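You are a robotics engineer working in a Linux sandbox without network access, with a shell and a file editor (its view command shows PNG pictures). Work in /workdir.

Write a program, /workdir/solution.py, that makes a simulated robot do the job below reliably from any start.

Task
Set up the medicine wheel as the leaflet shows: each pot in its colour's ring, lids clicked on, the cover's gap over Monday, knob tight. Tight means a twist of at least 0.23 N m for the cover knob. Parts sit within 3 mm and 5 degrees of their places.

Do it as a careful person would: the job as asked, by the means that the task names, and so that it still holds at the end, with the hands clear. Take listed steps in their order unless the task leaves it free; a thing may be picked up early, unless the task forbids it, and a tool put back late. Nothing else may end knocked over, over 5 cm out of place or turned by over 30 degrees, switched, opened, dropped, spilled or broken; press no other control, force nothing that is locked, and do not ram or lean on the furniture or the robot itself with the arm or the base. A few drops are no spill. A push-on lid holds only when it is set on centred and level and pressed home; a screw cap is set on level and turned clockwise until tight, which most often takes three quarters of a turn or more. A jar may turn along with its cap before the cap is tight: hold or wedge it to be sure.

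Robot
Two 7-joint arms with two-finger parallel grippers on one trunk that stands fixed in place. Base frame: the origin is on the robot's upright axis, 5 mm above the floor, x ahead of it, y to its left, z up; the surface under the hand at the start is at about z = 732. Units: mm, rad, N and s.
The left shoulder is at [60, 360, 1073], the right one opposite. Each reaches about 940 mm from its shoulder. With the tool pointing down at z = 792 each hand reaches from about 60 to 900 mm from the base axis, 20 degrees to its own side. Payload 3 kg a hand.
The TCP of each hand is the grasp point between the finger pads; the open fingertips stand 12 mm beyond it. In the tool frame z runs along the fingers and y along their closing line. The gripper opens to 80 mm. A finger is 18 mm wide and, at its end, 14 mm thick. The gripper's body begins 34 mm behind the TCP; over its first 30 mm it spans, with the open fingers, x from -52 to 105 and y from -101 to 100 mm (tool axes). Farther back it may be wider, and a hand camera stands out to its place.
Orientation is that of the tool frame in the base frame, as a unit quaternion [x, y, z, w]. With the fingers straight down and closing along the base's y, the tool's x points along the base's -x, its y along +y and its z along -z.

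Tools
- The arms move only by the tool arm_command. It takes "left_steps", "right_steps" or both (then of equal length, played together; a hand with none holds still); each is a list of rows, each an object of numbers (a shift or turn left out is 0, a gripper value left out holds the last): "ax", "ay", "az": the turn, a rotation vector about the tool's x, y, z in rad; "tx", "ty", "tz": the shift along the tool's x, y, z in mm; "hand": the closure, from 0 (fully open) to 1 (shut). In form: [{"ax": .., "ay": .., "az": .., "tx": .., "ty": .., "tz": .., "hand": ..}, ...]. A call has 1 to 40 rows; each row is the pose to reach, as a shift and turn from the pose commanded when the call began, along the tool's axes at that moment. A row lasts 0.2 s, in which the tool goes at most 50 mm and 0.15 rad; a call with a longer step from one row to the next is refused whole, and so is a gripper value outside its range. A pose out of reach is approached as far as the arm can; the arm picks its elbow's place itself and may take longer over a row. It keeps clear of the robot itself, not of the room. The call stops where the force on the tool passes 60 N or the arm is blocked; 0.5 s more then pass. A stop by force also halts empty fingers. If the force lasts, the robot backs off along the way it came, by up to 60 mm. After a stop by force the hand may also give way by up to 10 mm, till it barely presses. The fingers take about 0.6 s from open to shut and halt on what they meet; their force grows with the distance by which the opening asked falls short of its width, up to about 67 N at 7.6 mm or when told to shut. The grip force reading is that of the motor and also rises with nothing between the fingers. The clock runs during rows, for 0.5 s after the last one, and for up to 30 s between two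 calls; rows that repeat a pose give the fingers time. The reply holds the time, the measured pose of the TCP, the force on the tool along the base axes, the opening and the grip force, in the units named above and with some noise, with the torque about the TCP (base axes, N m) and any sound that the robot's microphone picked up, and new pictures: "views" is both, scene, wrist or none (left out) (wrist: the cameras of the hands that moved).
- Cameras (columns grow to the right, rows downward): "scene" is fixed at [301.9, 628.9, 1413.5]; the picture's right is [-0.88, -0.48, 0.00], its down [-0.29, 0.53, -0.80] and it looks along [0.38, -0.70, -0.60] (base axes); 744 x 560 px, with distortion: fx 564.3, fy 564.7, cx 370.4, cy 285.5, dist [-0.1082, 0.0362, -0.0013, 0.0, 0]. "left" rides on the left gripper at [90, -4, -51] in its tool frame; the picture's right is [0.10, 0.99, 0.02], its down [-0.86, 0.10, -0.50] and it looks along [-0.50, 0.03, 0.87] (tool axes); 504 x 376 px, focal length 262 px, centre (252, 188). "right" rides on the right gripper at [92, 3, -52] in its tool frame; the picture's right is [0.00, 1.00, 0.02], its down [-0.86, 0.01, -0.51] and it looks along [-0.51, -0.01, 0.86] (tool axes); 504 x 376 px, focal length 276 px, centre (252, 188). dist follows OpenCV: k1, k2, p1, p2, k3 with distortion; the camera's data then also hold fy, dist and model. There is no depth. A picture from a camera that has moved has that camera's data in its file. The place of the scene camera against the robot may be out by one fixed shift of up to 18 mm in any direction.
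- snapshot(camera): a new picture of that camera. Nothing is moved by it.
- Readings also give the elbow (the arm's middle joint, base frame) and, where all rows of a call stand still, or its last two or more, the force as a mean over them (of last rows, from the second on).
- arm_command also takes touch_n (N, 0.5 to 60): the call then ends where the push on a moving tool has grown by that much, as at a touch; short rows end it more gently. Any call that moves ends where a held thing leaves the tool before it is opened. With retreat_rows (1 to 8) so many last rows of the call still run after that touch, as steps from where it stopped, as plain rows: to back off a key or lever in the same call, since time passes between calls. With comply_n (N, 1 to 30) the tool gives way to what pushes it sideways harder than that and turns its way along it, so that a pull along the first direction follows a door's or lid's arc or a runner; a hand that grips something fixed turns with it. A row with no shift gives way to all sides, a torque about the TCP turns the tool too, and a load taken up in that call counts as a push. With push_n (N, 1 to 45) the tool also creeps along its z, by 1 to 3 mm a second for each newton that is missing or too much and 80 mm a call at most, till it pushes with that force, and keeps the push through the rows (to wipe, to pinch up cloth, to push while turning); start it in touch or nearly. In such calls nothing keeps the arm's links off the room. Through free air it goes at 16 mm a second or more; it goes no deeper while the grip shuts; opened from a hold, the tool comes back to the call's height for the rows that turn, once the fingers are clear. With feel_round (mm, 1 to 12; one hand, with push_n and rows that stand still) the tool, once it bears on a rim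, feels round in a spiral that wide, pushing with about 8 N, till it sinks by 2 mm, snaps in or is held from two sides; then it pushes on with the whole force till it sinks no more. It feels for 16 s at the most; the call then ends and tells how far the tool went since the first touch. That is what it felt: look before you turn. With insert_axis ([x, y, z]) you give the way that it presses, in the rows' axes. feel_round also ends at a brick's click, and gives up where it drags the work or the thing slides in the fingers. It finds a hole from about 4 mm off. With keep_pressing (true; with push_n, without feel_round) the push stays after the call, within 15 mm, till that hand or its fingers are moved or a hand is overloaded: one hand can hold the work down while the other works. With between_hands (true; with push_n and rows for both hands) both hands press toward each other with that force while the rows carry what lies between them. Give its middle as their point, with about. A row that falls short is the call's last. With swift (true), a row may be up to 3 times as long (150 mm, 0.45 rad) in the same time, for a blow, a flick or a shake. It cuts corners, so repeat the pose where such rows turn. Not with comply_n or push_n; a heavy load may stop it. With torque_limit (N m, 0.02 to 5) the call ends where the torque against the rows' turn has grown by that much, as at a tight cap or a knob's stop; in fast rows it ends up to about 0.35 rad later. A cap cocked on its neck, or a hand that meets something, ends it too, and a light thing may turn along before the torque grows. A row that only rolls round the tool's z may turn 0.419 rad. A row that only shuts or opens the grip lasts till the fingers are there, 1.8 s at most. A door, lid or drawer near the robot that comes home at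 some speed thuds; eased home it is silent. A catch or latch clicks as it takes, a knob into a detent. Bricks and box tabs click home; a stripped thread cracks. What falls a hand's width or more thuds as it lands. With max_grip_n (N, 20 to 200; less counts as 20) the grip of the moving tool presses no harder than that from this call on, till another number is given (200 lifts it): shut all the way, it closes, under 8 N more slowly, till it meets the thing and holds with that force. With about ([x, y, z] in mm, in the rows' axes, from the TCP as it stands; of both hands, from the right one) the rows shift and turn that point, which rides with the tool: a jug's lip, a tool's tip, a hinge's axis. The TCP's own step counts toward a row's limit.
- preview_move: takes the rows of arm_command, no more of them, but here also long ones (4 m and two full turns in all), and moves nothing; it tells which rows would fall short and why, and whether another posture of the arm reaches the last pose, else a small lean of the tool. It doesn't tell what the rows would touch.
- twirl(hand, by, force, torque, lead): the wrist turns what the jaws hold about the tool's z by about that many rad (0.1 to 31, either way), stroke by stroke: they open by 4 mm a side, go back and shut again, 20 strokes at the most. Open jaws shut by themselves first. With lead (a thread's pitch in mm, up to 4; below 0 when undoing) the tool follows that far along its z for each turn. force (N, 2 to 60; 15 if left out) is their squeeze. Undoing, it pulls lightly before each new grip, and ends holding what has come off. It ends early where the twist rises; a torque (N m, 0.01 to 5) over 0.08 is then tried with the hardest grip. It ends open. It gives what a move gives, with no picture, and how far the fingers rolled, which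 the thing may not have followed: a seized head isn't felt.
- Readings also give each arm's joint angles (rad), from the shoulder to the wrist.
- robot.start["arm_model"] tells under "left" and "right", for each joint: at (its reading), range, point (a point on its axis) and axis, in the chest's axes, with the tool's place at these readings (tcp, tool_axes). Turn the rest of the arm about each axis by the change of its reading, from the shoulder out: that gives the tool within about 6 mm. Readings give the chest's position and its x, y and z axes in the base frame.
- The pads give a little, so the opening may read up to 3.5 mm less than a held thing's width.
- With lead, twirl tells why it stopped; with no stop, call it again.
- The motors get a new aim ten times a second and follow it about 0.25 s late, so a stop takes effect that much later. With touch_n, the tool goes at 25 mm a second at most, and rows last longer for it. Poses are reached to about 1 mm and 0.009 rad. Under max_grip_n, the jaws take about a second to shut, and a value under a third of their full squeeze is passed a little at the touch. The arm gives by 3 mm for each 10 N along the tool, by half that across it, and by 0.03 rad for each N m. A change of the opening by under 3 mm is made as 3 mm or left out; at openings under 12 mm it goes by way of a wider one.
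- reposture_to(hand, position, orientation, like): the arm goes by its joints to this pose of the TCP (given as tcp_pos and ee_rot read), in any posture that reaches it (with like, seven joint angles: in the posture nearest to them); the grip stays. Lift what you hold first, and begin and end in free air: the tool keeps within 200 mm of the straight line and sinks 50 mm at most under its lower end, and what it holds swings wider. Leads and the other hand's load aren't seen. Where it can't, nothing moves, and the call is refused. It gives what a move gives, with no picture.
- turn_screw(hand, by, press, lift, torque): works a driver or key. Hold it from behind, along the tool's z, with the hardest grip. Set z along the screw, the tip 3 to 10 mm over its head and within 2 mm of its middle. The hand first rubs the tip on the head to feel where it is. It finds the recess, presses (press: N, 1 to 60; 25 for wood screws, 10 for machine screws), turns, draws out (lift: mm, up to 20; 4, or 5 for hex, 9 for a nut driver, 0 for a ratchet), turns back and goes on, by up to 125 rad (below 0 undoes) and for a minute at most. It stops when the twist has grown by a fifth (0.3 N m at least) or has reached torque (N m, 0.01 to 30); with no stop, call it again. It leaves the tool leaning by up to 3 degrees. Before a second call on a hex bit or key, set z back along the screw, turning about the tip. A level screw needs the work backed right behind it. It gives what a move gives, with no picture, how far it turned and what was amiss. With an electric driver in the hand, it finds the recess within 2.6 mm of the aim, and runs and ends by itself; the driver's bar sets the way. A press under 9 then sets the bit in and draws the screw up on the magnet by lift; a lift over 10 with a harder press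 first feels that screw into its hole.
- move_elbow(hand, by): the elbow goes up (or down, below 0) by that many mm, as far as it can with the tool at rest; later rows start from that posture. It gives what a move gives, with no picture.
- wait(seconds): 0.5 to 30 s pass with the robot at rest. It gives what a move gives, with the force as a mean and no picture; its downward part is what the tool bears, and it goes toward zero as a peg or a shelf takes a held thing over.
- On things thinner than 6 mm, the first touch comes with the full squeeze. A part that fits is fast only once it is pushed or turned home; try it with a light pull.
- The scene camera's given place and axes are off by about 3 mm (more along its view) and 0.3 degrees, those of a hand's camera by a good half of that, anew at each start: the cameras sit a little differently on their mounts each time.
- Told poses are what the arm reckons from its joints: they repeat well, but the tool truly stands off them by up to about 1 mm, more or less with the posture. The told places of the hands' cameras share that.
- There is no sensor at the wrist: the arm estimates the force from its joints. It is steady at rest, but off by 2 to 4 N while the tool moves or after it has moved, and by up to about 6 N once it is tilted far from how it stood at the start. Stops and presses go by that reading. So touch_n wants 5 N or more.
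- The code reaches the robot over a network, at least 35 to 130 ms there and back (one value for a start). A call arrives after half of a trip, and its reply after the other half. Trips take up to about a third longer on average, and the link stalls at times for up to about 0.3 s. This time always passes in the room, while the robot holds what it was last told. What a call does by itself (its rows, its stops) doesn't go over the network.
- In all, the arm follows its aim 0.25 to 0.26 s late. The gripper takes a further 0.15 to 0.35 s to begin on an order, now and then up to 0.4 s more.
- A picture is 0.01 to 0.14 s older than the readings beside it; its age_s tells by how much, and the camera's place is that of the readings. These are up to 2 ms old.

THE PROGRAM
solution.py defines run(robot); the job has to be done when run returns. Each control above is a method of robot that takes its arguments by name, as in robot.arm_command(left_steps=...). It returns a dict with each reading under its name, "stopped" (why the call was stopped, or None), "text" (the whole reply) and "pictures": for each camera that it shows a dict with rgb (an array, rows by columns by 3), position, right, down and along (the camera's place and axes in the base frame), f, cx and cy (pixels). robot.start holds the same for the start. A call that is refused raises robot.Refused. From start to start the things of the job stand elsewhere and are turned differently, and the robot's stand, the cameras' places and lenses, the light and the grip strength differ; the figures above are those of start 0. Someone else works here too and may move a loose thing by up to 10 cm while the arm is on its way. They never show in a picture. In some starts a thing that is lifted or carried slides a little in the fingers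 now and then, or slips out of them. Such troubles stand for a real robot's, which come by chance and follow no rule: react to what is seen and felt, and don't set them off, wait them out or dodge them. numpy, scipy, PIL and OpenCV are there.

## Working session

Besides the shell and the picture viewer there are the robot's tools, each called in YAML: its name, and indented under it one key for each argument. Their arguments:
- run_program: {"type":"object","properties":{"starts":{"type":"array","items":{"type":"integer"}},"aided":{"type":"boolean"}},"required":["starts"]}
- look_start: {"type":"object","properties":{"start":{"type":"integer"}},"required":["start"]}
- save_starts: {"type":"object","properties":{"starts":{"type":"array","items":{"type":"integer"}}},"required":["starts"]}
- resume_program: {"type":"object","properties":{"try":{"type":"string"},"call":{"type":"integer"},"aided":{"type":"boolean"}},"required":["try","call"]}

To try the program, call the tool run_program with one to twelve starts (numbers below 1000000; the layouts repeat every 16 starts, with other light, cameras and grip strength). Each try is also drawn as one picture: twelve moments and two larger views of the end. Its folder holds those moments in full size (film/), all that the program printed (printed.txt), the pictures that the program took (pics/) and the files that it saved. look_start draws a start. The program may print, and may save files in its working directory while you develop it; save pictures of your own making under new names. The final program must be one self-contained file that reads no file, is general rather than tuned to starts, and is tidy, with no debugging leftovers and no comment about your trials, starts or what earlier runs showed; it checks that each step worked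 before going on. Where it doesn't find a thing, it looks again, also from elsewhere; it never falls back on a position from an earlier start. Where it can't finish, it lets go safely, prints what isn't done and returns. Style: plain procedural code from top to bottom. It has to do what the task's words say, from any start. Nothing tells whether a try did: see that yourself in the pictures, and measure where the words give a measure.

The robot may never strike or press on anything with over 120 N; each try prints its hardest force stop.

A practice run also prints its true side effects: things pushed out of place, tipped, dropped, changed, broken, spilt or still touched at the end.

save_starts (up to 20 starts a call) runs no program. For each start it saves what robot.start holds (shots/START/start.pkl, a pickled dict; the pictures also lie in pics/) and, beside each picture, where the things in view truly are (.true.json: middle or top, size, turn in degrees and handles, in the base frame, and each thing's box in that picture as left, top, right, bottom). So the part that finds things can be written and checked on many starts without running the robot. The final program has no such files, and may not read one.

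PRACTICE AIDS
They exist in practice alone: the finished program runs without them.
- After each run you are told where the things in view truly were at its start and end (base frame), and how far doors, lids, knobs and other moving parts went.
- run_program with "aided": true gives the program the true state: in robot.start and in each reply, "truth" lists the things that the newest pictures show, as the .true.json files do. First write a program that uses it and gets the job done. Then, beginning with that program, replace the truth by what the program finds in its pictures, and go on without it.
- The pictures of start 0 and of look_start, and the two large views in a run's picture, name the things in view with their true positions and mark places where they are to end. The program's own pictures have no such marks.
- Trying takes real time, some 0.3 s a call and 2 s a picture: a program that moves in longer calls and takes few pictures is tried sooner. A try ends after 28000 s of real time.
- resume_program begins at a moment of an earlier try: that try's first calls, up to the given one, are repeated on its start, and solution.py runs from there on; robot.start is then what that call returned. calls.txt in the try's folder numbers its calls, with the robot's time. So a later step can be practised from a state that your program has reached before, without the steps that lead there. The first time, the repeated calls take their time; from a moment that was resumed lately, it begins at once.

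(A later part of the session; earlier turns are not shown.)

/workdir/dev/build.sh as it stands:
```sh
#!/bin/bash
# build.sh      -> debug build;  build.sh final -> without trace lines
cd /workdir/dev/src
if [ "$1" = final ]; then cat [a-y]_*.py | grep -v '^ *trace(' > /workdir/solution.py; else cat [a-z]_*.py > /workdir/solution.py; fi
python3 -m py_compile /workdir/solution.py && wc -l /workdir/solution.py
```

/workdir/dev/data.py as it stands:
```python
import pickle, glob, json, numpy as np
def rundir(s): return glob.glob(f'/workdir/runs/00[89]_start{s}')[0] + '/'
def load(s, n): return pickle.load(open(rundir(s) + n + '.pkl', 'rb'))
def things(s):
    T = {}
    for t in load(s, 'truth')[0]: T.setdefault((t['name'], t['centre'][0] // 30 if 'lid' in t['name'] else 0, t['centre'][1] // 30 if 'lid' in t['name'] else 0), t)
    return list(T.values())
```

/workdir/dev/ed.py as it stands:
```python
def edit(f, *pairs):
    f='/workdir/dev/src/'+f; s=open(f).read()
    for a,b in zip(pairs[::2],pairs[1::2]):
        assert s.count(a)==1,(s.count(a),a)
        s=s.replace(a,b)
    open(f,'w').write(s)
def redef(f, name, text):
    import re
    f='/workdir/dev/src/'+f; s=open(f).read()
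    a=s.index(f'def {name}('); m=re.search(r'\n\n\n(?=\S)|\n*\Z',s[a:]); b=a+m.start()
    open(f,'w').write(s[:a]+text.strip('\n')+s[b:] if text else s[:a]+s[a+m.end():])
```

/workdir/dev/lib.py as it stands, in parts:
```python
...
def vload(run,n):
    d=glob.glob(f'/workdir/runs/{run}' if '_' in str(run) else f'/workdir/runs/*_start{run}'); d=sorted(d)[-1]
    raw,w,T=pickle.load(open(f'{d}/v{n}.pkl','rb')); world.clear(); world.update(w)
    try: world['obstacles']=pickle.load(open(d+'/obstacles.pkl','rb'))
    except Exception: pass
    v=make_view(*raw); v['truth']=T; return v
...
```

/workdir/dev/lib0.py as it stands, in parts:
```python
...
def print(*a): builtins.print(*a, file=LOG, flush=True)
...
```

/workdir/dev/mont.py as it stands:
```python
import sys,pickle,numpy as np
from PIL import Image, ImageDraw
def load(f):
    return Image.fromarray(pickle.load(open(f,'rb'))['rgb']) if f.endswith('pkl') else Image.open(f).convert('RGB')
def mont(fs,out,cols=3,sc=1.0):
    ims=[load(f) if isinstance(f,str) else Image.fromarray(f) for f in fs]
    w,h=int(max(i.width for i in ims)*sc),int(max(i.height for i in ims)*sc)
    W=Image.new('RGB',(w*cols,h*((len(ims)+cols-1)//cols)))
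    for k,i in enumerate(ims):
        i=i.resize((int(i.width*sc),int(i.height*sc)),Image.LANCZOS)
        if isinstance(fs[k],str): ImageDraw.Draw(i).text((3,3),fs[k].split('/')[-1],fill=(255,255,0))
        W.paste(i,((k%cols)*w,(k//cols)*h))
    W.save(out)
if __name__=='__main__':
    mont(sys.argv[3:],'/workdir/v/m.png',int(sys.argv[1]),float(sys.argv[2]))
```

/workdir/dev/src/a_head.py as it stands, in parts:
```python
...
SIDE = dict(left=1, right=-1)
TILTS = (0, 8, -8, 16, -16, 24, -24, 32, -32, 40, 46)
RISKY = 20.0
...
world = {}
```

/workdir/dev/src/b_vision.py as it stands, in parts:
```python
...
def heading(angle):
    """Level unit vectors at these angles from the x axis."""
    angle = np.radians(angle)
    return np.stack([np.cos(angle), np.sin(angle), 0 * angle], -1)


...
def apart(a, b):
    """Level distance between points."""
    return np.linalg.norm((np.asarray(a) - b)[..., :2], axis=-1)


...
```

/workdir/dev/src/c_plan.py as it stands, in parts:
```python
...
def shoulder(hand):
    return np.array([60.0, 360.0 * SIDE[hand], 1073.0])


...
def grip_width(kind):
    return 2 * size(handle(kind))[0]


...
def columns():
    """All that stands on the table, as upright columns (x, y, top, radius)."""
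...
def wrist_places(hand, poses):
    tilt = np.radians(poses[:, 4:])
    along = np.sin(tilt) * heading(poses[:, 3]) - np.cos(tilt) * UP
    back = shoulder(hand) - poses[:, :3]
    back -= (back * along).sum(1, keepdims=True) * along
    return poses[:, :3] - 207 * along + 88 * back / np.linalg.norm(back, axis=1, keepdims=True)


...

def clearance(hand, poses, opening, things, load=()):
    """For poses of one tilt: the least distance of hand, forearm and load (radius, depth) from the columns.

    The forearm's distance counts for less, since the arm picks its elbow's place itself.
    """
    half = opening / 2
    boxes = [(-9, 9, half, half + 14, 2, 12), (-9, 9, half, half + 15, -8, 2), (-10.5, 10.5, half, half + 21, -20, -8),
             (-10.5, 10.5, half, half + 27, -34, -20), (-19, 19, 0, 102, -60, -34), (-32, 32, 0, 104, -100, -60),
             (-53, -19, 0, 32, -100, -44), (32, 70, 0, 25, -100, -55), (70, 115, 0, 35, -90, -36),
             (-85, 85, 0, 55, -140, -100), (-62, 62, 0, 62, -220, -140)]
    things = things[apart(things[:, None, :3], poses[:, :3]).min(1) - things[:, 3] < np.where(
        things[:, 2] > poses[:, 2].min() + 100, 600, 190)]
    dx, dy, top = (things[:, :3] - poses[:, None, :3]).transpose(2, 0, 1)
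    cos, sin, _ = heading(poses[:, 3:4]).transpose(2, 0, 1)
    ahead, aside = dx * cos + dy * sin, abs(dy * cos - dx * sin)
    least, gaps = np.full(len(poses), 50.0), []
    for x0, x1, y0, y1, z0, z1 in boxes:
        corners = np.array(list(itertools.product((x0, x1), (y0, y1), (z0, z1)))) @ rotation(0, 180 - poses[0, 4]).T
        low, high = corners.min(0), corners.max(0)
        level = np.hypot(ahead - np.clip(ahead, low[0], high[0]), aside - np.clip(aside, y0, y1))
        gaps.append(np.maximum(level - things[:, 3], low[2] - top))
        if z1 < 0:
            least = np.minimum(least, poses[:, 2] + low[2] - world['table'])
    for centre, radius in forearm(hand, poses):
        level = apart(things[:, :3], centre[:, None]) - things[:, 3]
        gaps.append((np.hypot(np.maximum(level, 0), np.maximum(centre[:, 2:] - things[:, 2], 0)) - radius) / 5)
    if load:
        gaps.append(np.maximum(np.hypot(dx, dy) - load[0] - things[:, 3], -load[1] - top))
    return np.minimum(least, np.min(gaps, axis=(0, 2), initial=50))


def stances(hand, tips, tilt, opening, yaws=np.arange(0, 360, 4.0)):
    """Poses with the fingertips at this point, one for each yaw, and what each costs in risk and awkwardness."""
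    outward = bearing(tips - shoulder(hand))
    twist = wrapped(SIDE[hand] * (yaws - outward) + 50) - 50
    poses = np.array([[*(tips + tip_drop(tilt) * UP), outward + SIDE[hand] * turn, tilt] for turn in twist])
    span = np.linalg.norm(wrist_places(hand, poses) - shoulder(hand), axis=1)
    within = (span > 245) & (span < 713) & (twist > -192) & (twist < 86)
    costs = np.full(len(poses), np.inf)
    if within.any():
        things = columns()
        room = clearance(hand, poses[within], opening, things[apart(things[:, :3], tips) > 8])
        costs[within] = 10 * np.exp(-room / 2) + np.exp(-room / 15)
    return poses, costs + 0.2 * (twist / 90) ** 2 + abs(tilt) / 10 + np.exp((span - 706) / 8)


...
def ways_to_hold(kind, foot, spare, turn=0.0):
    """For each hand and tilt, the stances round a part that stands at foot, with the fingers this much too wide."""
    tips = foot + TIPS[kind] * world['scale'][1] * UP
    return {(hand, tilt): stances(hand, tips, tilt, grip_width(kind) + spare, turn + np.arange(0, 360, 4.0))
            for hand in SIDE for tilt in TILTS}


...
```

```bash
cd /workdir && cat dev/src/e_job.py
```

```text
# ---------------------------------------------------------------- getting to know the table

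def start_up(robot):
    world.clear()
    world.update(robot=robot, reply=robot.start, heard='', busy=None, parts=[], scale=np.ones(2),
                 mount={hand: np.zeros(6) for hand in SIDE})
    for hand in SIDE:
        world[hand] = dict(pose=np.zeros(5), opening=80.0, load=None)
        follow_reading(hand, 1)
    level = np.mean([world[hand]['pose'][2] for hand in SIDE])
    world.update(high=level + 100, table=level - 330)
    move_hands({hand: [at_height(world[hand]['pose'], world['high'])] for hand in SIDE})


def look_from_above(x, y, tilt):
    """Both hands take a view from high up, one to each side of this place."""
    move_hands({hand: [np.array([x, y + 260 * side, world['high'], 0, tilt])] for hand, side in SIDE.items()})
    return [look(hand) for hand in SIDE]


def survey():
    """Find the wheel, the parts and whatever else stands on the table."""
    views, spare, points = [], [], []
    for x, y, tilt in STATIONS:
        beside, here, ahead = (look_from_above(x + dx, y + dy, tilt) for dx, dy in ((0, 60), (0, 0), (60, 0)))
        views += here
        spare += beside + ahead
        points += map(solid_points, here, beside, ahead)
    if not (find_wheel(views) or find_wheel(spare)):
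        raise RuntimeError('the wheel was not found')
    if find_parts(views):
        search_table(spare)
    map_obstacles(np.vstack(points))
    world['area'] = cv2.convexHull(np.float32([part['place'][:2] for part in world['parts']]))


def search_table(views=()):
    """Look over the whole table again, from other places, for the parts that are still loose."""
    views = [*views, *(view for x, y, tilt in STATIONS for view in look_from_above(x + 30, y + 30, tilt - 8))]
    if missing := find_parts(views):
        raise RuntimeError('not found standing on the table: ' + ', '.join(label(dict(kind=kind)) for kind in missing))


def feel_height(hand, point):
    """Touch what lies at about this point with the shut fingertips. Returns its height, or None."""
    pose, cost = best_stance(hand, point, 0)
    world[hand]['opening'] = 0.0
    if cost > RISKY or not travel(hand, at_height(pose, pose[2] + 18)):
        return None
    z = lower(hand, pose[2] - 24)
    move(hand, at_height(pose, pose[2] + 18))
    world[hand]['opening'] = 80.0
    return z - tip_drop(pose[4]) if pose[2] - 19 < z < pose[2] + 16 else None


def view_wheel(hand, twist=0, height=135, day=None):
    """Look at the wheel, or at a day, from above or as near to that as the arm can be, with the hand at this twist."""
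    middle = seat_place(day, 0)
    outward = bearing(middle - shoulder(hand))
    yaw = outward + SIDE[hand] * twist
    for nearer, higher in itertools.product(range(0, 300, 15), range(0, 240, 40)):
        tips = middle + (35 if day else -15) * heading(yaw) - nearer * heading(outward) + (height + higher - 12) * UP
        poses, costs = stances(hand, tips, 0, 80, np.array([yaw]))
        if costs[0] < 3:
            break
    travel(hand, poses[0])
    return look(hand)


def calibrate(hand, views, with_width):
    """Fit the wheel and the camera's seat on its bracket to close views from several sides and to the survey's."""
    def draw(n, view):
        x, y, monday = n[:3] if any(view is close for close in views) else n[3:6]
        return drawn(view, 'wheel', np.array([x, y, world['table']]), rotation(monday), n[7:], n[6])

    distant, surveyed = world['overview']
    numbers = fit(views + [view for view in distant if view['hand'] == hand], draw,
                  [*world['wheel'][:2], world['monday'], *surveyed, world['scale'][0], *world['mount'][hand]],
                  [10] * 6 + [0.1 if with_width else 1e-5, 1, 1, 2, 0.1, 0.1, 0.1], (14, 10, 7, 4, 3, 2, 1.5))
    before = world['mount'][hand], world['scale'][0]
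    world['mount'][hand], world['scale'][0] = numbers[7:], numbers[6]
    place = np.append(numbers[:2], world['table'])
    shares = [support(view, 'wheel', place, rotation(numbers[2]), 0.1) for view in views]
    trace('calibrate', hand, numbers, np.array(shares))
    if all(share > 0.62 for share in shares):
        world.update(wheel=place, monday=numbers[2])
        return True
    world['mount'][hand], world['scale'][0] = before
    return False


def measure_up(hand, with_size):
    """Touch the table, and the post for the kit's height, and calibrate the hand's camera on the wheel."""
    engage(hand)
    for attempt in range(4):
        if 'table' not in world[hand]:
            z = feel_height(hand, free_spot(15 + 10 * attempt, np.array([600, 120 * SIDE[hand], 0])))
            if z is None:
                continue
            world['table'] = world[hand]['table'] = z
        views = [view_wheel(hand, twist, height) for twist, height in ((75, 135), (-170, 135), (-85, 135), (0, 230), (0, 135))]
        if not calibrate(hand, views, with_size):
            world['wheel'], world['monday'] = search_wheel(view_wheel(hand, 0, 300))
            continue
        top = feel_height(hand, seat_place(None, SHAPE['post'][1])) if with_size else None
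        if top is not None:
            world['scale'][1] = (top - world['table']) / SHAPE['post'][1]
        if not with_size or top is not None and calibrate(hand, views, with_size):
            return
    raise RuntimeError(f'the {hand} hand could not measure the wheel')


def locate_wheel(hand):
    """Bring the wheel's place up to date, from higher up where need be. Returns the view that showed it."""
    view = look(hand)
    for twist, height in ((0, 260), (-90, 320), (60, 360), (0, 400), (0, 300)):
        if track_wheel(past_load(view)):
            return view
        view = view_wheel(hand, twist, height)
    raise RuntimeError('the wheel is not to be seen any more')


# ---------------------------------------------------------------- taking and putting

def label(part):
    return part['kind'] + ' pot' * (part['kind'] in DAYS)


def holding(hand):
    part = world[hand]['load']
    return part is not None and abs(reading(hand, 'finger_gap') + 1 - grip_width(part['kind'])) < 4


def find_again(hand, part):
    """Look for a part round where it was last known to be, and then all over the table."""
    world[hand]['opening'] = 80.0
    for height, back in ((200, 40), (300, 90)):
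        tips = part['place'] + height * UP - back * heading(bearing(part['place'] - shoulder(hand)))
        pose, cost = best_stance(hand, tips, 80)
        if cost < RISKY and travel(hand, pose) and track_part(look(hand), part):
            return
    park(hand)
    search_table()


def held_pose(view, part):
    """Foot and axes of a held part. Its hold is its foot in the tool's frame and the hand's tilt that makes it upright."""
    hold = part['hold']
    return view['tcp'] + view['tool'] @ hold[:3], view['tool'] @ rotation(0, hold[3] - 180) @ rotation(part['spin'])


def past_load(view):
    """The view with what its hand holds masked out."""
    view = dict(view, free=view['free'].copy())
    if part := world[view['hand']]['load']:
        (foot, turn), (radius, height) = held_pose(view, part), size(part['kind'])
        rim = (radius + 2) * heading(np.arange(0, 360, 10.0))
        mask_out(view, foot + np.vstack([rim - UP, rim + height * UP]) @ turn.T)
    return view


def slide(view, part):
    """How far the held part has slid down in the fingers: where its outline has the most contrast."""
    foot, turn = held_pose(view, part)
    drops, contrast = np.arange(-1, 10, 0.25), []
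    for drop in drops:
        pixels, normals, _ = drawn(view, handle(part['kind']), foot - drop * UP, turn)
        inner, outer = sample(view['rgb'], np.stack([pixels + 0.8 * normals, pixels - 0.8 * normals]))
        contrast.append(np.tanh(abs(inner - outer).sum(1) / 20).mean())
    trace('slide', part['kind'], drops[np.argmax(contrast)], max(contrast), max(contrast[:8]))
    return drops[np.argmax(contrast)] if max(contrast) > max(contrast[:8]) + 0.12 else 0.0


def take(hand, part, pose):
    """Grip a loose part in this stance and lift it. Returns whether the hand holds it."""
    kind, arm, planned = part['kind'], world[hand], part['place']
    top = size(handle(kind))[1]
    arm['opening'] = grip_width(kind) + 8
    for z in (cruising_height(hand), world['table'] + top + tip_drop(pose[4]) + 14):
        if z == cruising_height(hand):
            travel(hand, at_height(pose, z))
        else:
            move(hand, at_height(pose, z + 30), at_height(pose, z))
        if not track_part(look(hand), part):
            find_again(hand, part)
            return False
        if apart(part['place'], planned) > 5:
            return False
        pose = np.array([*part['place'][:2], *pose[2:]])
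    move(hand, at_height(pose, z - 8))
    floor, tips = world['table'] + tip_drop(pose[4]), TIPS[kind] * world['scale'][1]
    z = lower(hand, floor - 9) if tips < 3 else lower(hand, floor + tips, 4.0)
    if z > floor + max(tips, 1) + 2.5:
        return False
    if tips < 3:
        floor = z
        move(hand, at_height(pose, floor + tips), contact=True)
    grip(hand, 0)
    tcp, tool = measured(hand)
    hold = np.append((np.append(part['place'][:2], floor - tip_drop(pose[4])) - tcp) @ tool * [1, 0, 1], pose[4])
    part.update(hold=hold, spin=part['yaw'] - bearing(tool[:, 1]) + 90)
    arm['load'] = part
    trace('hold', kind, hold, look(hand) and '', floor - tip_drop(pose[4]) - world['table'], reading(hand, 'finger_gap') - grip_width(kind))
    if holding(hand):
        move(hand, at_height(pose, pose[2] + 10), at_height(pose, cruising_height(hand)), step=30)
    return still_held(hand)


def still_held(hand):
    """Whether the load is in the fingers. If it is not, open them and find where it lies."""
    arm = world[hand]
    if holding(hand):
        return True
    part, arm['load'] = arm['load'], None
    trace('LOST', part['kind'])
    part['place'] = np.append(arm['pose'][:2], world['table'])
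    grip(hand, grip_width(part['kind']) + 8)
    find_again(hand, part)
    return False


def release(hand, kind):
    """Open the fingers just enough and draw them up."""
    arm = world[hand]
    arm['load'] = None
    grip(hand, max(arm['opening'], grip_width(kind) + 5))
    move(hand, at_height(arm['pose'], arm['pose'][2] + 12), at_height(arm['pose'], cruising_height(hand) + 20), step=25)


def over(foot, part, yaw):
    """The pose at this yaw that has the held part upright with its foot at this point."""
    return np.array([*(foot - rotation(yaw, 180 - part['hold'][3]) @ part['hold'][:3]), yaw, part['hold'][3]])


def set_down(hand, spot):
    """Stand the held part on a bare spot of the table."""
    part = world[hand]['load']
    tips = spot + TIPS[part['kind']] * UP
    pose = over(spot, part, best_stance(hand, tips, grip_width(part['kind']) + 8, [part['hold'][3]])[0][3])
    travel(hand, at_height(pose, pose[2] + 15))
    if still_held(hand):
        lower(hand, pose[2] - 8)
        part.update(place=spot, yaw=pose[3] + part['spin'])
        release(hand, part['kind'])


def line_up(hand, part, day, yaw):
    """Bring the held part just over its seat, by sight. Returns whether it is there."""
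    kind = part['kind']
    for attempt in range(5):
        aimed = seat_place(day, SEAT[kind][0] + 8)
        travel(hand, at_height(over(aimed, part, yaw), cruising_height(hand)))
        if not holding(hand):
            return False
        view = look(hand) if kind == 'cover' else locate_wheel(hand)
        part['hold'][:3] -= slide(view, part) * UP @ view['tool']
        if kind == 'cover' and support(past_load(view), 'wheel', world['wheel'], rotation(world['monday']), 0.03) < 0.3:
            return False
        if apart(aimed, seat_place(day, 0)) < 5 and apart(aimed, view['tcp']) < 30:
            pose = over(seat_place(day, SEAT[kind][0] + 8), part, yaw)
            move(hand, at_height(pose, pose[2] + 5), pose, step=20)
            if kind == 'cover' or track_wheel(past_load(look(hand))) and apart(aimed, seat_place(day, 0)) < 5:
                move(hand, over(seat_place(day, SEAT[kind][0] + 3), part, yaw))
                return holding(hand)
        pose, cost = best_stance(hand, seat_place(day, SEAT[kind][1] + TIPS[kind]), grip_width(kind) + 5, [part['hold'][3]])
        yaw = pose[3]
        if cost > RISKY:
            break
    return False


def insert(hand, part, day):
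    """Lower the lined-up part into its seat, circling lightly where it bears on a rim. Returns whether it is in."""
    kind, pose = part['kind'], world[hand]['pose']
    home = over(seat_place(day, SEAT[kind][1]), part, pose[3])[2]
    if kind == 'sleeve':
        home = max(home, seat_place(None, SHAPE['post'][1])[2] - 31)
    depth = home if kind == 'sleeve' else home - 8
    z = lower(hand, depth, 3.0 if kind in ('sleeve', 'cover') else 2.0)
    trace('insert', kind, z - home, reading(hand, 'wrist_force'))
    for radius in (1.3, 2.2, 3.2):
        if z < home + 2.5 or not holding(hand):
            break
        circle = [[*(pose[:2] + radius * heading(angle)[:2]), z - 3, *pose[3:]] for angle in np.arange(0, 361, 45.0)]
        move(hand, at_height(pose, z - 3), *np.array(circle), at_height(pose, z - 3), contact=True)
        trace('circled', reading(hand, 'tcp_pos')[2] - z, reading(hand, 'wrist_force'))
        move(hand, at_height(pose, reading(hand, 'tcp_pos')[2]), contact=True)
        z = lower(hand, depth, 3.0)
        trace('FELT', kind, radius, z - home)
    return home - 4 < z < home + 2.5 and holding(hand)


def sits_right(hand, part, day):
    """Look whether the part that was let go sits in its place. Its yaw now counts from Monday."""
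    kind, view = part['kind'], locate_wheel(hand)
    seat = seat_place(day, SEAT[kind][1])
    place, yaw = fit_part([view], kind, seat, world['monday'] + part['yaw'], (6, 4, 2, 1.5))
    part['yaw'] = wrapped(yaw - world['monday'])
    share = support(view, kind, place, rotation(yaw), 0.3)
    trace('sits', kind, place - seat, share, part['yaw'])
    return share > 0.35 and apart(place, seat) < 3


def press_lid(hand, day):
    """Press a lid with the shut fingertips, harder and harder, till it clicks."""
    for _ in range(3):
        if 'snap' in world['heard'] or 'click' in world['heard']:
            return True
        pose, _ = best_stance(hand, seat_place(day, SEAT['lid'][1] + SHAPE['lid'][1]), 0)
        lean = np.radians(pose[4])
        pose[:3] -= heading(pose[3]) * (12 * np.sin(lean) - 8 * np.sign(lean) * np.cos(lean))
        world[hand]['opening'] = 0.0
        travel(hand, at_height(pose, pose[2] + 10))
        z = touched = lower(hand, pose[2] - 10, 3.0)
        idle = reading(hand, 'wrist_force')
        while not world['heard'] and z > touched - 45 and (spare := 56 - np.linalg.norm(reading(hand, 'wrist_force'))) > 2:
            z -= np.clip(spare / 6, 1, 8)
            if move(hand, at_height(pose, z), step=4.1, contact=True):
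                break
        trace('press', day, touched - pose[2], reading(hand, 'tcp_pos') - pose[:3], touched - z, idle, reading(hand, 'wrist_force'), world['heard'], pose[4])
        move(hand, at_height(pose, touched + 4), step=8, contact=True)
        move(hand, at_height(pose, cruising_height(hand) + 20))
        if not world['heard']:
            locate_wheel(hand)
    return bool(world['heard'])


def free_sweep(hand, kind, height, tilt=0):
    """The widest range of yaws, least and greatest, through which the hand can turn a part on the post."""
    poses, costs = stances(hand, seat_place(None, height), tilt, grip_width(kind) + 10)
    order = np.argsort(poses[:, 3])
    runs, count = ndimage.label(costs[order] < 5)
    if not count:
        return 0.0, 0.0
    yaws = poses[order, 3][runs == 1 + np.bincount(runs)[1:].argmax()]
    return yaws[0], yaws[-1]


def turning_hand(kind, height):
    """Engage the hand that can best turn a part on the post. Returns it and its range of yaws."""
    sweeps = {hand: free_sweep(hand, kind, height) for hand in SIDE}
    hand = max(SIDE, key=lambda hand: np.ptp(sweeps[hand]) * (1.3 if hand == world['busy'] else 1))
    if np.ptp(sweeps[hand]) < 30:
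        raise RuntimeError(f'no hand has room to turn the {kind}')
    engage(hand)
    return hand, *sweeps[hand]


def cover_error(hand, cover):
    """Look down through the cover's gap. Returns how far the cover has to turn to lie over Monday."""
    twist = SIDE[hand] * (world[hand]['pose'][3] - bearing(world['wheel'] - shoulder(hand)))
    view_wheel(hand, np.clip(twist, -170, 70), 170, DAYS[0])
    sits_right(hand, cover, None)
    return -cover['yaw']


def straddle(hand, kind, height, yaw):
    """Bring the open fingers down beside a part whose foot is at this height on the post. Returns the pose."""
    world[hand]['opening'] = grip_width(kind) + 10
    travel(hand, np.array([*world['wheel'][:2], cruising_height(hand) + 35, yaw, 0]))
    locate_wheel(hand)
    pose = np.array([*(seat_place(None, height + TIPS[kind]) + tip_drop(0) * UP), yaw, 0])
    travel(hand, at_height(pose, pose[2] + 25))
    lower(hand, pose[2], 4.0)
    return pose


def align_cover(hand, cover):
    """Turn the cover on the post till its gap lies over Monday."""
    for attempt in range(8):
        if abs(error := cover_error(hand, cover)) < 1.2 + 0.3 * attempt:
            return
        hand, least, most = turning_hand('cover', SEAT['cover'][1] + TIPS['cover'])
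        error = np.clip(error, least - most, most - least)
        yaw = np.clip(world[hand]['pose'][3], least - min(error, 0), most - max(error, 0))
        pose = straddle(hand, 'cover', SEAT['cover'][1], yaw)
        grip(hand, 0)
        move(hand, pose + [0, 0, 0, error, 0], turn=5, contact=True, torque_limit=0.5)
        cover['yaw'] += world[hand]['pose'][3] - yaw
        release(hand, 'cover')
    raise RuntimeError("the cover's gap would not stay over Monday")


def screw(hand, yaw):
    """Press on the gripped knob and turn it clockwise to this yaw. Returns whether it resisted."""
    pose = at_height(world[hand]['pose'], reading(hand, 'tcp_pos')[2] - 7)
    move(hand, pose, contact=True)
    trace('pressed', reading(hand, 'ft_torque'), reading(hand, 'wrist_force'))
    turn = max(pose[3] - yaw, 1)
    stopped = move(hand, pose - [0, 0, PITCH * turn / 360, turn, 0], contact=True, torque_limit=0.5)
    trace('stroke', pose[3] - world[hand]['pose'][3], reading(hand, 'tcp_pos'), reading(hand, 'ft_torque'), reading(hand, 'wrist_force'), stopped)
    move(hand, at_height(world[hand]['pose'], reading(hand, 'tcp_pos')[2]), contact=True)
    return bool(stopped)


def tighten(cover):
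    """Screw the knob down stroke by stroke till it resists twice running, and see that the cover has kept its place."""
    bottom = SEAT['washer'][1] + SHAPE['washer'][1]
    hand, least, most = turning_hand('knob', bottom + TIPS['knob'])
    height, strokes = SEAT['knob'][1] - 1, int(14 * 360 / (most - least))
    while height > bottom + 1.5:
        pose, resisted = straddle(hand, 'knob', height, most), 0
        lowest = pose[2] - (height - bottom) * world['scale'][1]
        while resisted < 2 or most - world[hand]['pose'][3] > 25:
            if (strokes := strokes - 1) < 0:
                raise RuntimeError('the knob does not get tight')
            move(hand, pose, turn=20)
            grip(hand, 0, 60)
            resisted = resisted + 1 if screw(hand, least) else 0
            grip(hand, grip_width('knob') + 10)
            pose = at_height(pose, max(pose[2] - PITCH * (most - world[hand]['pose'][3]) / 360, lowest))
        release(hand, 'knob')
        top = feel_height(hand, seat_place(None, bottom + SHAPE['knob'][1]))
        if top is None:
            raise RuntimeError('the knob is not on the post')
        height = (top - world['table']) / world['scale'][1] - SHAPE['knob'][1]
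        trace('knob height', height - bottom)
    turned = gap_bearing(view_wheel(hand, 0, 200), seat_place(None, SEAT['cover'][1])) - cover['yaw'] - world['monday']
    world['monday'] += np.clip(wrapped(turned), -25, 25)
    if abs(cover_error(hand, cover)) > 5:
        raise RuntimeError("the cover's gap has turned off Monday")


def fit_parts(kinds):
    """Put all parts of these kinds on the wheel."""
    while loose := [part for part in world['parts'] if part['kind'] in kinds and not part['seated']]:
        plan = plan_next(loose)
        part, hand, day = plan['part'], plan['hand'], plan.get('day')
        trace('PLAN', label(part), day, hand, plan['take'], plan['put'], plan['cost'], 'spot' in plan)
        part['tries'] = part.get('tries', 0) + 1
        if part['tries'] > 8:
            raise RuntimeError(f'the {label(part)} could not be fitted')
        engage(hand)
        if not take(hand, part, plan['take']):
            continue
        if 'spot' in plan:
            part['relayed'] = True
            set_down(hand, plan['spot'])
            continue
        yaw = plan['put'][3]
        if part['kind'] == 'cover' and abs(error := wrapped(world['monday'] - part['spin'] - yaw)) < 4:
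            yaw += error
        if part['kind'] == 'knob':
            sweep = free_sweep(hand, 'knob', SEAT['knob'][1], part['hold'][3])
            yaw = sweep[1]
        world['heard'] = ''
        if not (line_up(hand, part, day, yaw) and insert(hand, part, day)):
            if still_held(hand):
                set_down(hand, free_spot(size(part['kind'])[0], part['place']))
            view_wheel(hand, 0, 200)
            locate_wheel(hand)
            continue
        part.update(seated=True, day=day, yaw=wrapped(world[hand]['pose'][3] + part['spin'] - world['monday']))
        if part['kind'] == 'knob':
            screw(hand, sweep[0])
        release(hand, part['kind'])
        if not sits_right(hand, part, day):
            trace('NOT SITTING')
        if part['kind'] == 'lid' and not press_lid(hand, day):
            raise RuntimeError(f'the lid of the {day} pot does not click')
        if part['kind'] == 'cover':
            align_cover(hand, part)
        if part['kind'] == 'knob':
            tighten(next(other for other in world['parts'] if other['kind'] == 'cover'))


def run(robot):
    start_up(robot)
    try:
        survey()
        nearer, farther = sorted(SIDE, key=lambda hand: apart(shoulder(hand), world['wheel']))
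        measure_up(nearer, True)
        measure_up(farther, False)
        for part in world['parts']:
            part['place'], part['yaw'] = fit_part(part['views'], part['kind'], np.append(part['place'][:2], world['table']),
                                                  part['yaw'], (4, 3, 2))
        for kinds in (DAYS, ['lid'], ['sleeve'], ['cover'], ['washer'], ['knob']):
            fit_parts(kinds)
    except (RuntimeError, robot.Refused) as trouble:
        print('Not finished:', trouble)
    for hand in SIDE:
        park(hand)
```

```bash
cd /workdir/dev && cat > a10.py <<'EOF'
from lib import *
import inspect
s,n,kind=sys.argv[1:4]
vload(s,n); world['left']['load']=world['right']['load']=None
parts=[p for p in world['parts'] if p['kind']==kind and not p['seated']]
src=open('/workdir/dev/src/c_plan.py').read()
a=src.index('def clearance'); b=src.index('def stances')
exec(src[a:b].replace('def clearance','def clear2').replace("return np.minimum(least, np.min(gaps, axis=(0, 2), initial=50))","return least, np.array(gaps), things"))
for p in parts:
    print(p['place'],world['table'],world['wheel'])
    W=ways_to_hold(kind,p['place'],8,p['yaw'])
    for (hand,tilt),(P,c) in W.items():
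        if c.min()<1e12:
            pose=P[c.argmin()]; th=columns(); th=th[apart(th[:,:3],pose[:3])>8]
            least,g,th=clear2(hand,pose[None],grip_width(kind)+8,th)
            g=g[:,0]; i,j=np.unravel_index(g.argmin(),g.shape)
            print(hand,tilt,'cost',round(c.min(),1),'yaw',int(pose[3]),'span',np.linalg.norm(wrist_places(hand,pose[None])-shoulder(hand)).round(),'table',least,'body',i,g[i,j].round(1),th[j]-[*p['place'],0])
EOF
OMP_NUM_THREADS=1 python3 a10.py 62 159 lid; ls ../runs/012_start62 | head -20; cat m1.py
```

```text
[ 879.13 -393.62  616.4 ] 616.4 [672.39  57.98 616.39]
right 32 cost 8881.5 yaw -4 span 707.0 table [-13.58] body 14 5.6 [-331.09  -11.86  195.79   17.08]
right -32 cost 2054.9 yaw 187 span 708.0 table [18.05] body 8 -10.6 [ 77.46 -24.55 112.25  10.72]
right 40 cost 25270854.4 yaw -12 span 705.0 table [-29.49] body 14 2.5 [-341.65   -5.63  194.67   17.  ]
right 46 cost 8133547144.6 yaw -24 span 705.0 table [-41.03] body 14 2.7 [-341.65   -5.63  194.67   17.  ]
calls.txt
film
film.png
log.txt
obstacles.pkl
pics
printed.txt
replies.txt
solution.py
v1.pkl
v10.pkl
v100.pkl
v101.pkl
v102.pkl
v103.pkl
v104.pkl
v105.pkl
v106.pkl
v107.pkl
v108.pkl
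from lib import *
from mont import mont
ims=[]
for a in sys.argv[1:]:
    s,n=a.split(':'); d=rdir(s); S={}
    for k in range(1,int(n),1):
        for t in TT(pickle.load(open(f'{d}/v{k}.pkl','rb'))[2]): S[t['name']]=t
    vload(s,n); im=topmap(world['obstacles'][:,:3],list(S.values()),world['table'])
    for c in columns()[:-len(world['obstacles'])]: cv2.circle(im,(int((800-c[1])/2),int((1150-c[0])/2)),int(c[3]/2),(0,255,0))
    ims.append(im); print([(t['name'],t['centre'],t['size']) for t in S.values() if t['name'] not in NAME.values()])
    ims.append(cv2.resize(cv2.imread(sorted(glob.glob(d+'/film/*'))[-1])[...,::-1],(800,500)))
mont(ims,'/workdir/v/m.png',2,0.85)
```

```bash
cd /workdir/dev && python3 - <<'EOF'
from ed import *
edit('a_head.py',"TILTS = (0, 8, -8, 16, -16, 24, -24, 32, -32, 40, 46)","TILTS = (0, 8, -8, 16, -16, 24, -24, 32, -32, -40, -46)")
EOF
OMP_NUM_THREADS=1 python3 a10.py 62 159 lid; ls ../runs/012_start59/*.pkl | wc -l; OMP_NUM_THREADS=1 python3 a10.py 59 $(( $(ls ../runs/012_start59/v*.pkl | wc -l) )) cover
```

```text
[ 879.13 -393.62  616.4 ] 616.4 [672.39  57.98 616.39]
right 32 cost 8881.5 yaw -4 span 707.0 table [-13.58] body 14 5.6 [-331.09  -11.86  195.79   17.08]
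right -32 cost 2054.9 yaw 187 span 708.0 table [18.05] body 8 -10.6 [ 77.46 -24.55 112.25  10.72]
right -40 cost 1819.3 yaw 167 span 705.0 table [16.24] body 8 -10.4 [ 63.18 -15.49 108.94  10.46]
right -46 cost 40.9 yaw 159 span 706.0 table [9.12] body 8 -2.4 [ 58.02 -19.97  99.98   9.78]
155
[ 902.62 -198.82  718.5 ] 718.6 [687.76  72.54 718.27]
right 32 cost 1475.5 yaw 12 span 704.0 table [-9.98] body 14 14.4 [-309.83 -135.04  154.43   13.35]
right -32 cost 5.1 yaw 184 span 704.0 table [21.65] body 14 15.0 [-309.83 -135.04  154.43   13.35]
right -40 cost 5.5 yaw 176 span 699.0 table [19.83] body 14 13.7 [-309.83 -135.04  154.43   13.35]
right -46 cost 6.0 yaw 168 span 698.0 table [12.72] body 14 13.4 [-309.83 -135.04  154.43   13.35]
```

```bash
cd /workdir/dev && python3 - <<'EOF'
from ed import *
edit('c_plan.py',"""    least, gaps = np.full(len(poses), 50.0), []
    for x0""","""    cos, sin, _ = heading(poses[0, 4])
    across, along = -ahead * cos - top * sin, ahead * sin - top * cos - things[:, 3] * abs(sin)
    least, gaps = np.full(len(poses), 50.0), []
    for x0""",
"""        gaps.append(np.maximum(level - things[:, 3], low[2] - top))
""","""        under = (across - x1 if sin > 0 else x0 - across) - things[:, 3] * cos
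        gaps.append(np.max([level - things[:, 3], low[2] - top, along - z1, under], axis=0))
""")
EOF
OMP_NUM_THREADS=1 python3 a10.py 62 159 lid; python3 m1.py 62:159; cat p1.py
```

```text
[ 879.13 -393.62  616.4 ] 616.4 [672.39  57.98 616.39]
right 32 cost 8881.5 yaw -4 span 707.0 table [-13.58] body 14 5.6 [-331.09  -11.86  195.79   17.08]
right -32 cost 2054.9 yaw 187 span 708.0 table [18.05] body 8 -10.6 [ 77.46 -24.55 112.25  10.72]
right -40 cost 14.3 yaw 163 span 705.0 table [16.24] body 8 0.5 [ 63.18 -15.49 108.94  10.46]
right -46 cost 7.8 yaw 143 span 708.0 table [9.12] body 14 5.6 [-341.65   -5.63  194.67   17.  ]
[]
from lib import *
np.set_printoptions(precision=0,suppress=True,linewidth=200)
for s in map(int,sys.argv[1:]):
    tr,T=begin2(s); t0=time.time(); V=[t[0] for t in tr]
    P=np.vstack([solid_points(*t) for t in tr]); t1=time.time()
    find_wheel(V); t2=time.time(); miss=find_parts(V); t3=time.time(); map_obstacles(P)
    world['area'] = cv2.convexHull(np.float32([part['place'][:2] for part in world['parts']]))
    world['scale'][1]=things(s-16)[0]['size'][2]/90.6; world['busy']=None
    for h in SIDE: world[h]=dict(pose=np.zeros(5),opening=80.,load=None)
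    for p in world['parts']: del p['views']
    pickle.dump(dict(world),open(f'/tmp/W{s}.pkl','wb'))
    print(s,miss,len(world['obstacles']),'min score',round(min(p['score'] for p in world['parts']),2),np.diff([t0,t1,t2,t3]),end=' ')
    o=''
    for kinds in (DAYS, ['lid'], ['sleeve'], ['cover'], ['washer'], ['knob']):
        while loose := [part for part in world['parts'] if part['kind'] in kinds and not part['seated']]:
            try: pl=plan_next(loose)
            except RuntimeError as e: o+=str(e); break
            p=pl['part']; world['busy']=pl['hand']
            o+=f" {p['kind'][:2]}{pl['hand'][0].upper()}{pl['cost']:.0f}"+(f"t{pl['take'][4]:.0f}" if pl['take'][4] else '')
            if 'spot' in pl: p.update(place=pl['spot'],relayed=True); o+='RELAY'
            else: p.update(seated=True,day=pl['day'])
    print(o,[np.ptp(free_sweep(h,'knob',81)) for h in SIDE],round(time.time()-t3))
```

View /workdir/v/m.png

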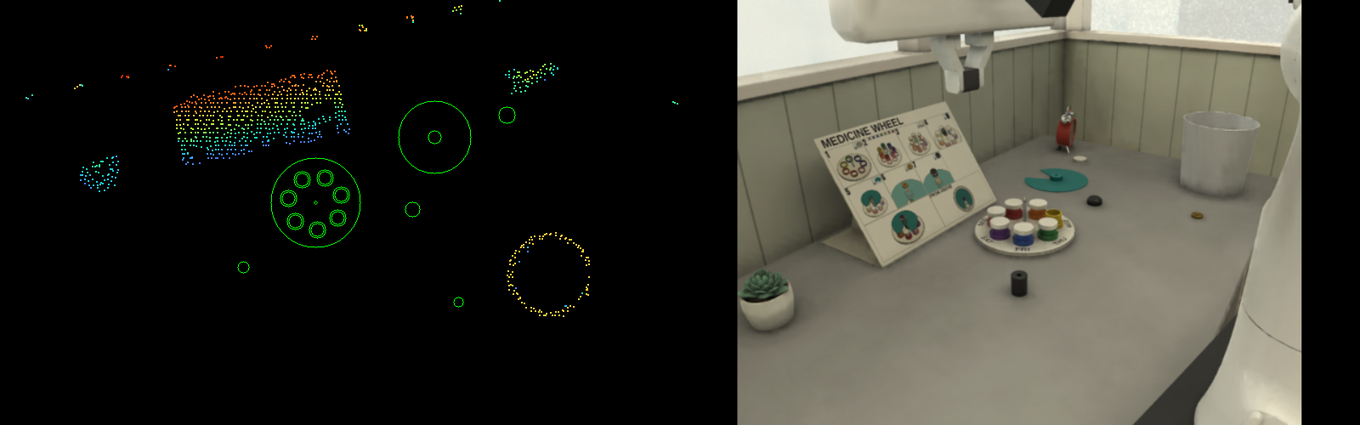

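```bash
cd /workdir && dev/build.sh
```

```text
1307 /workdir/solution.py
```

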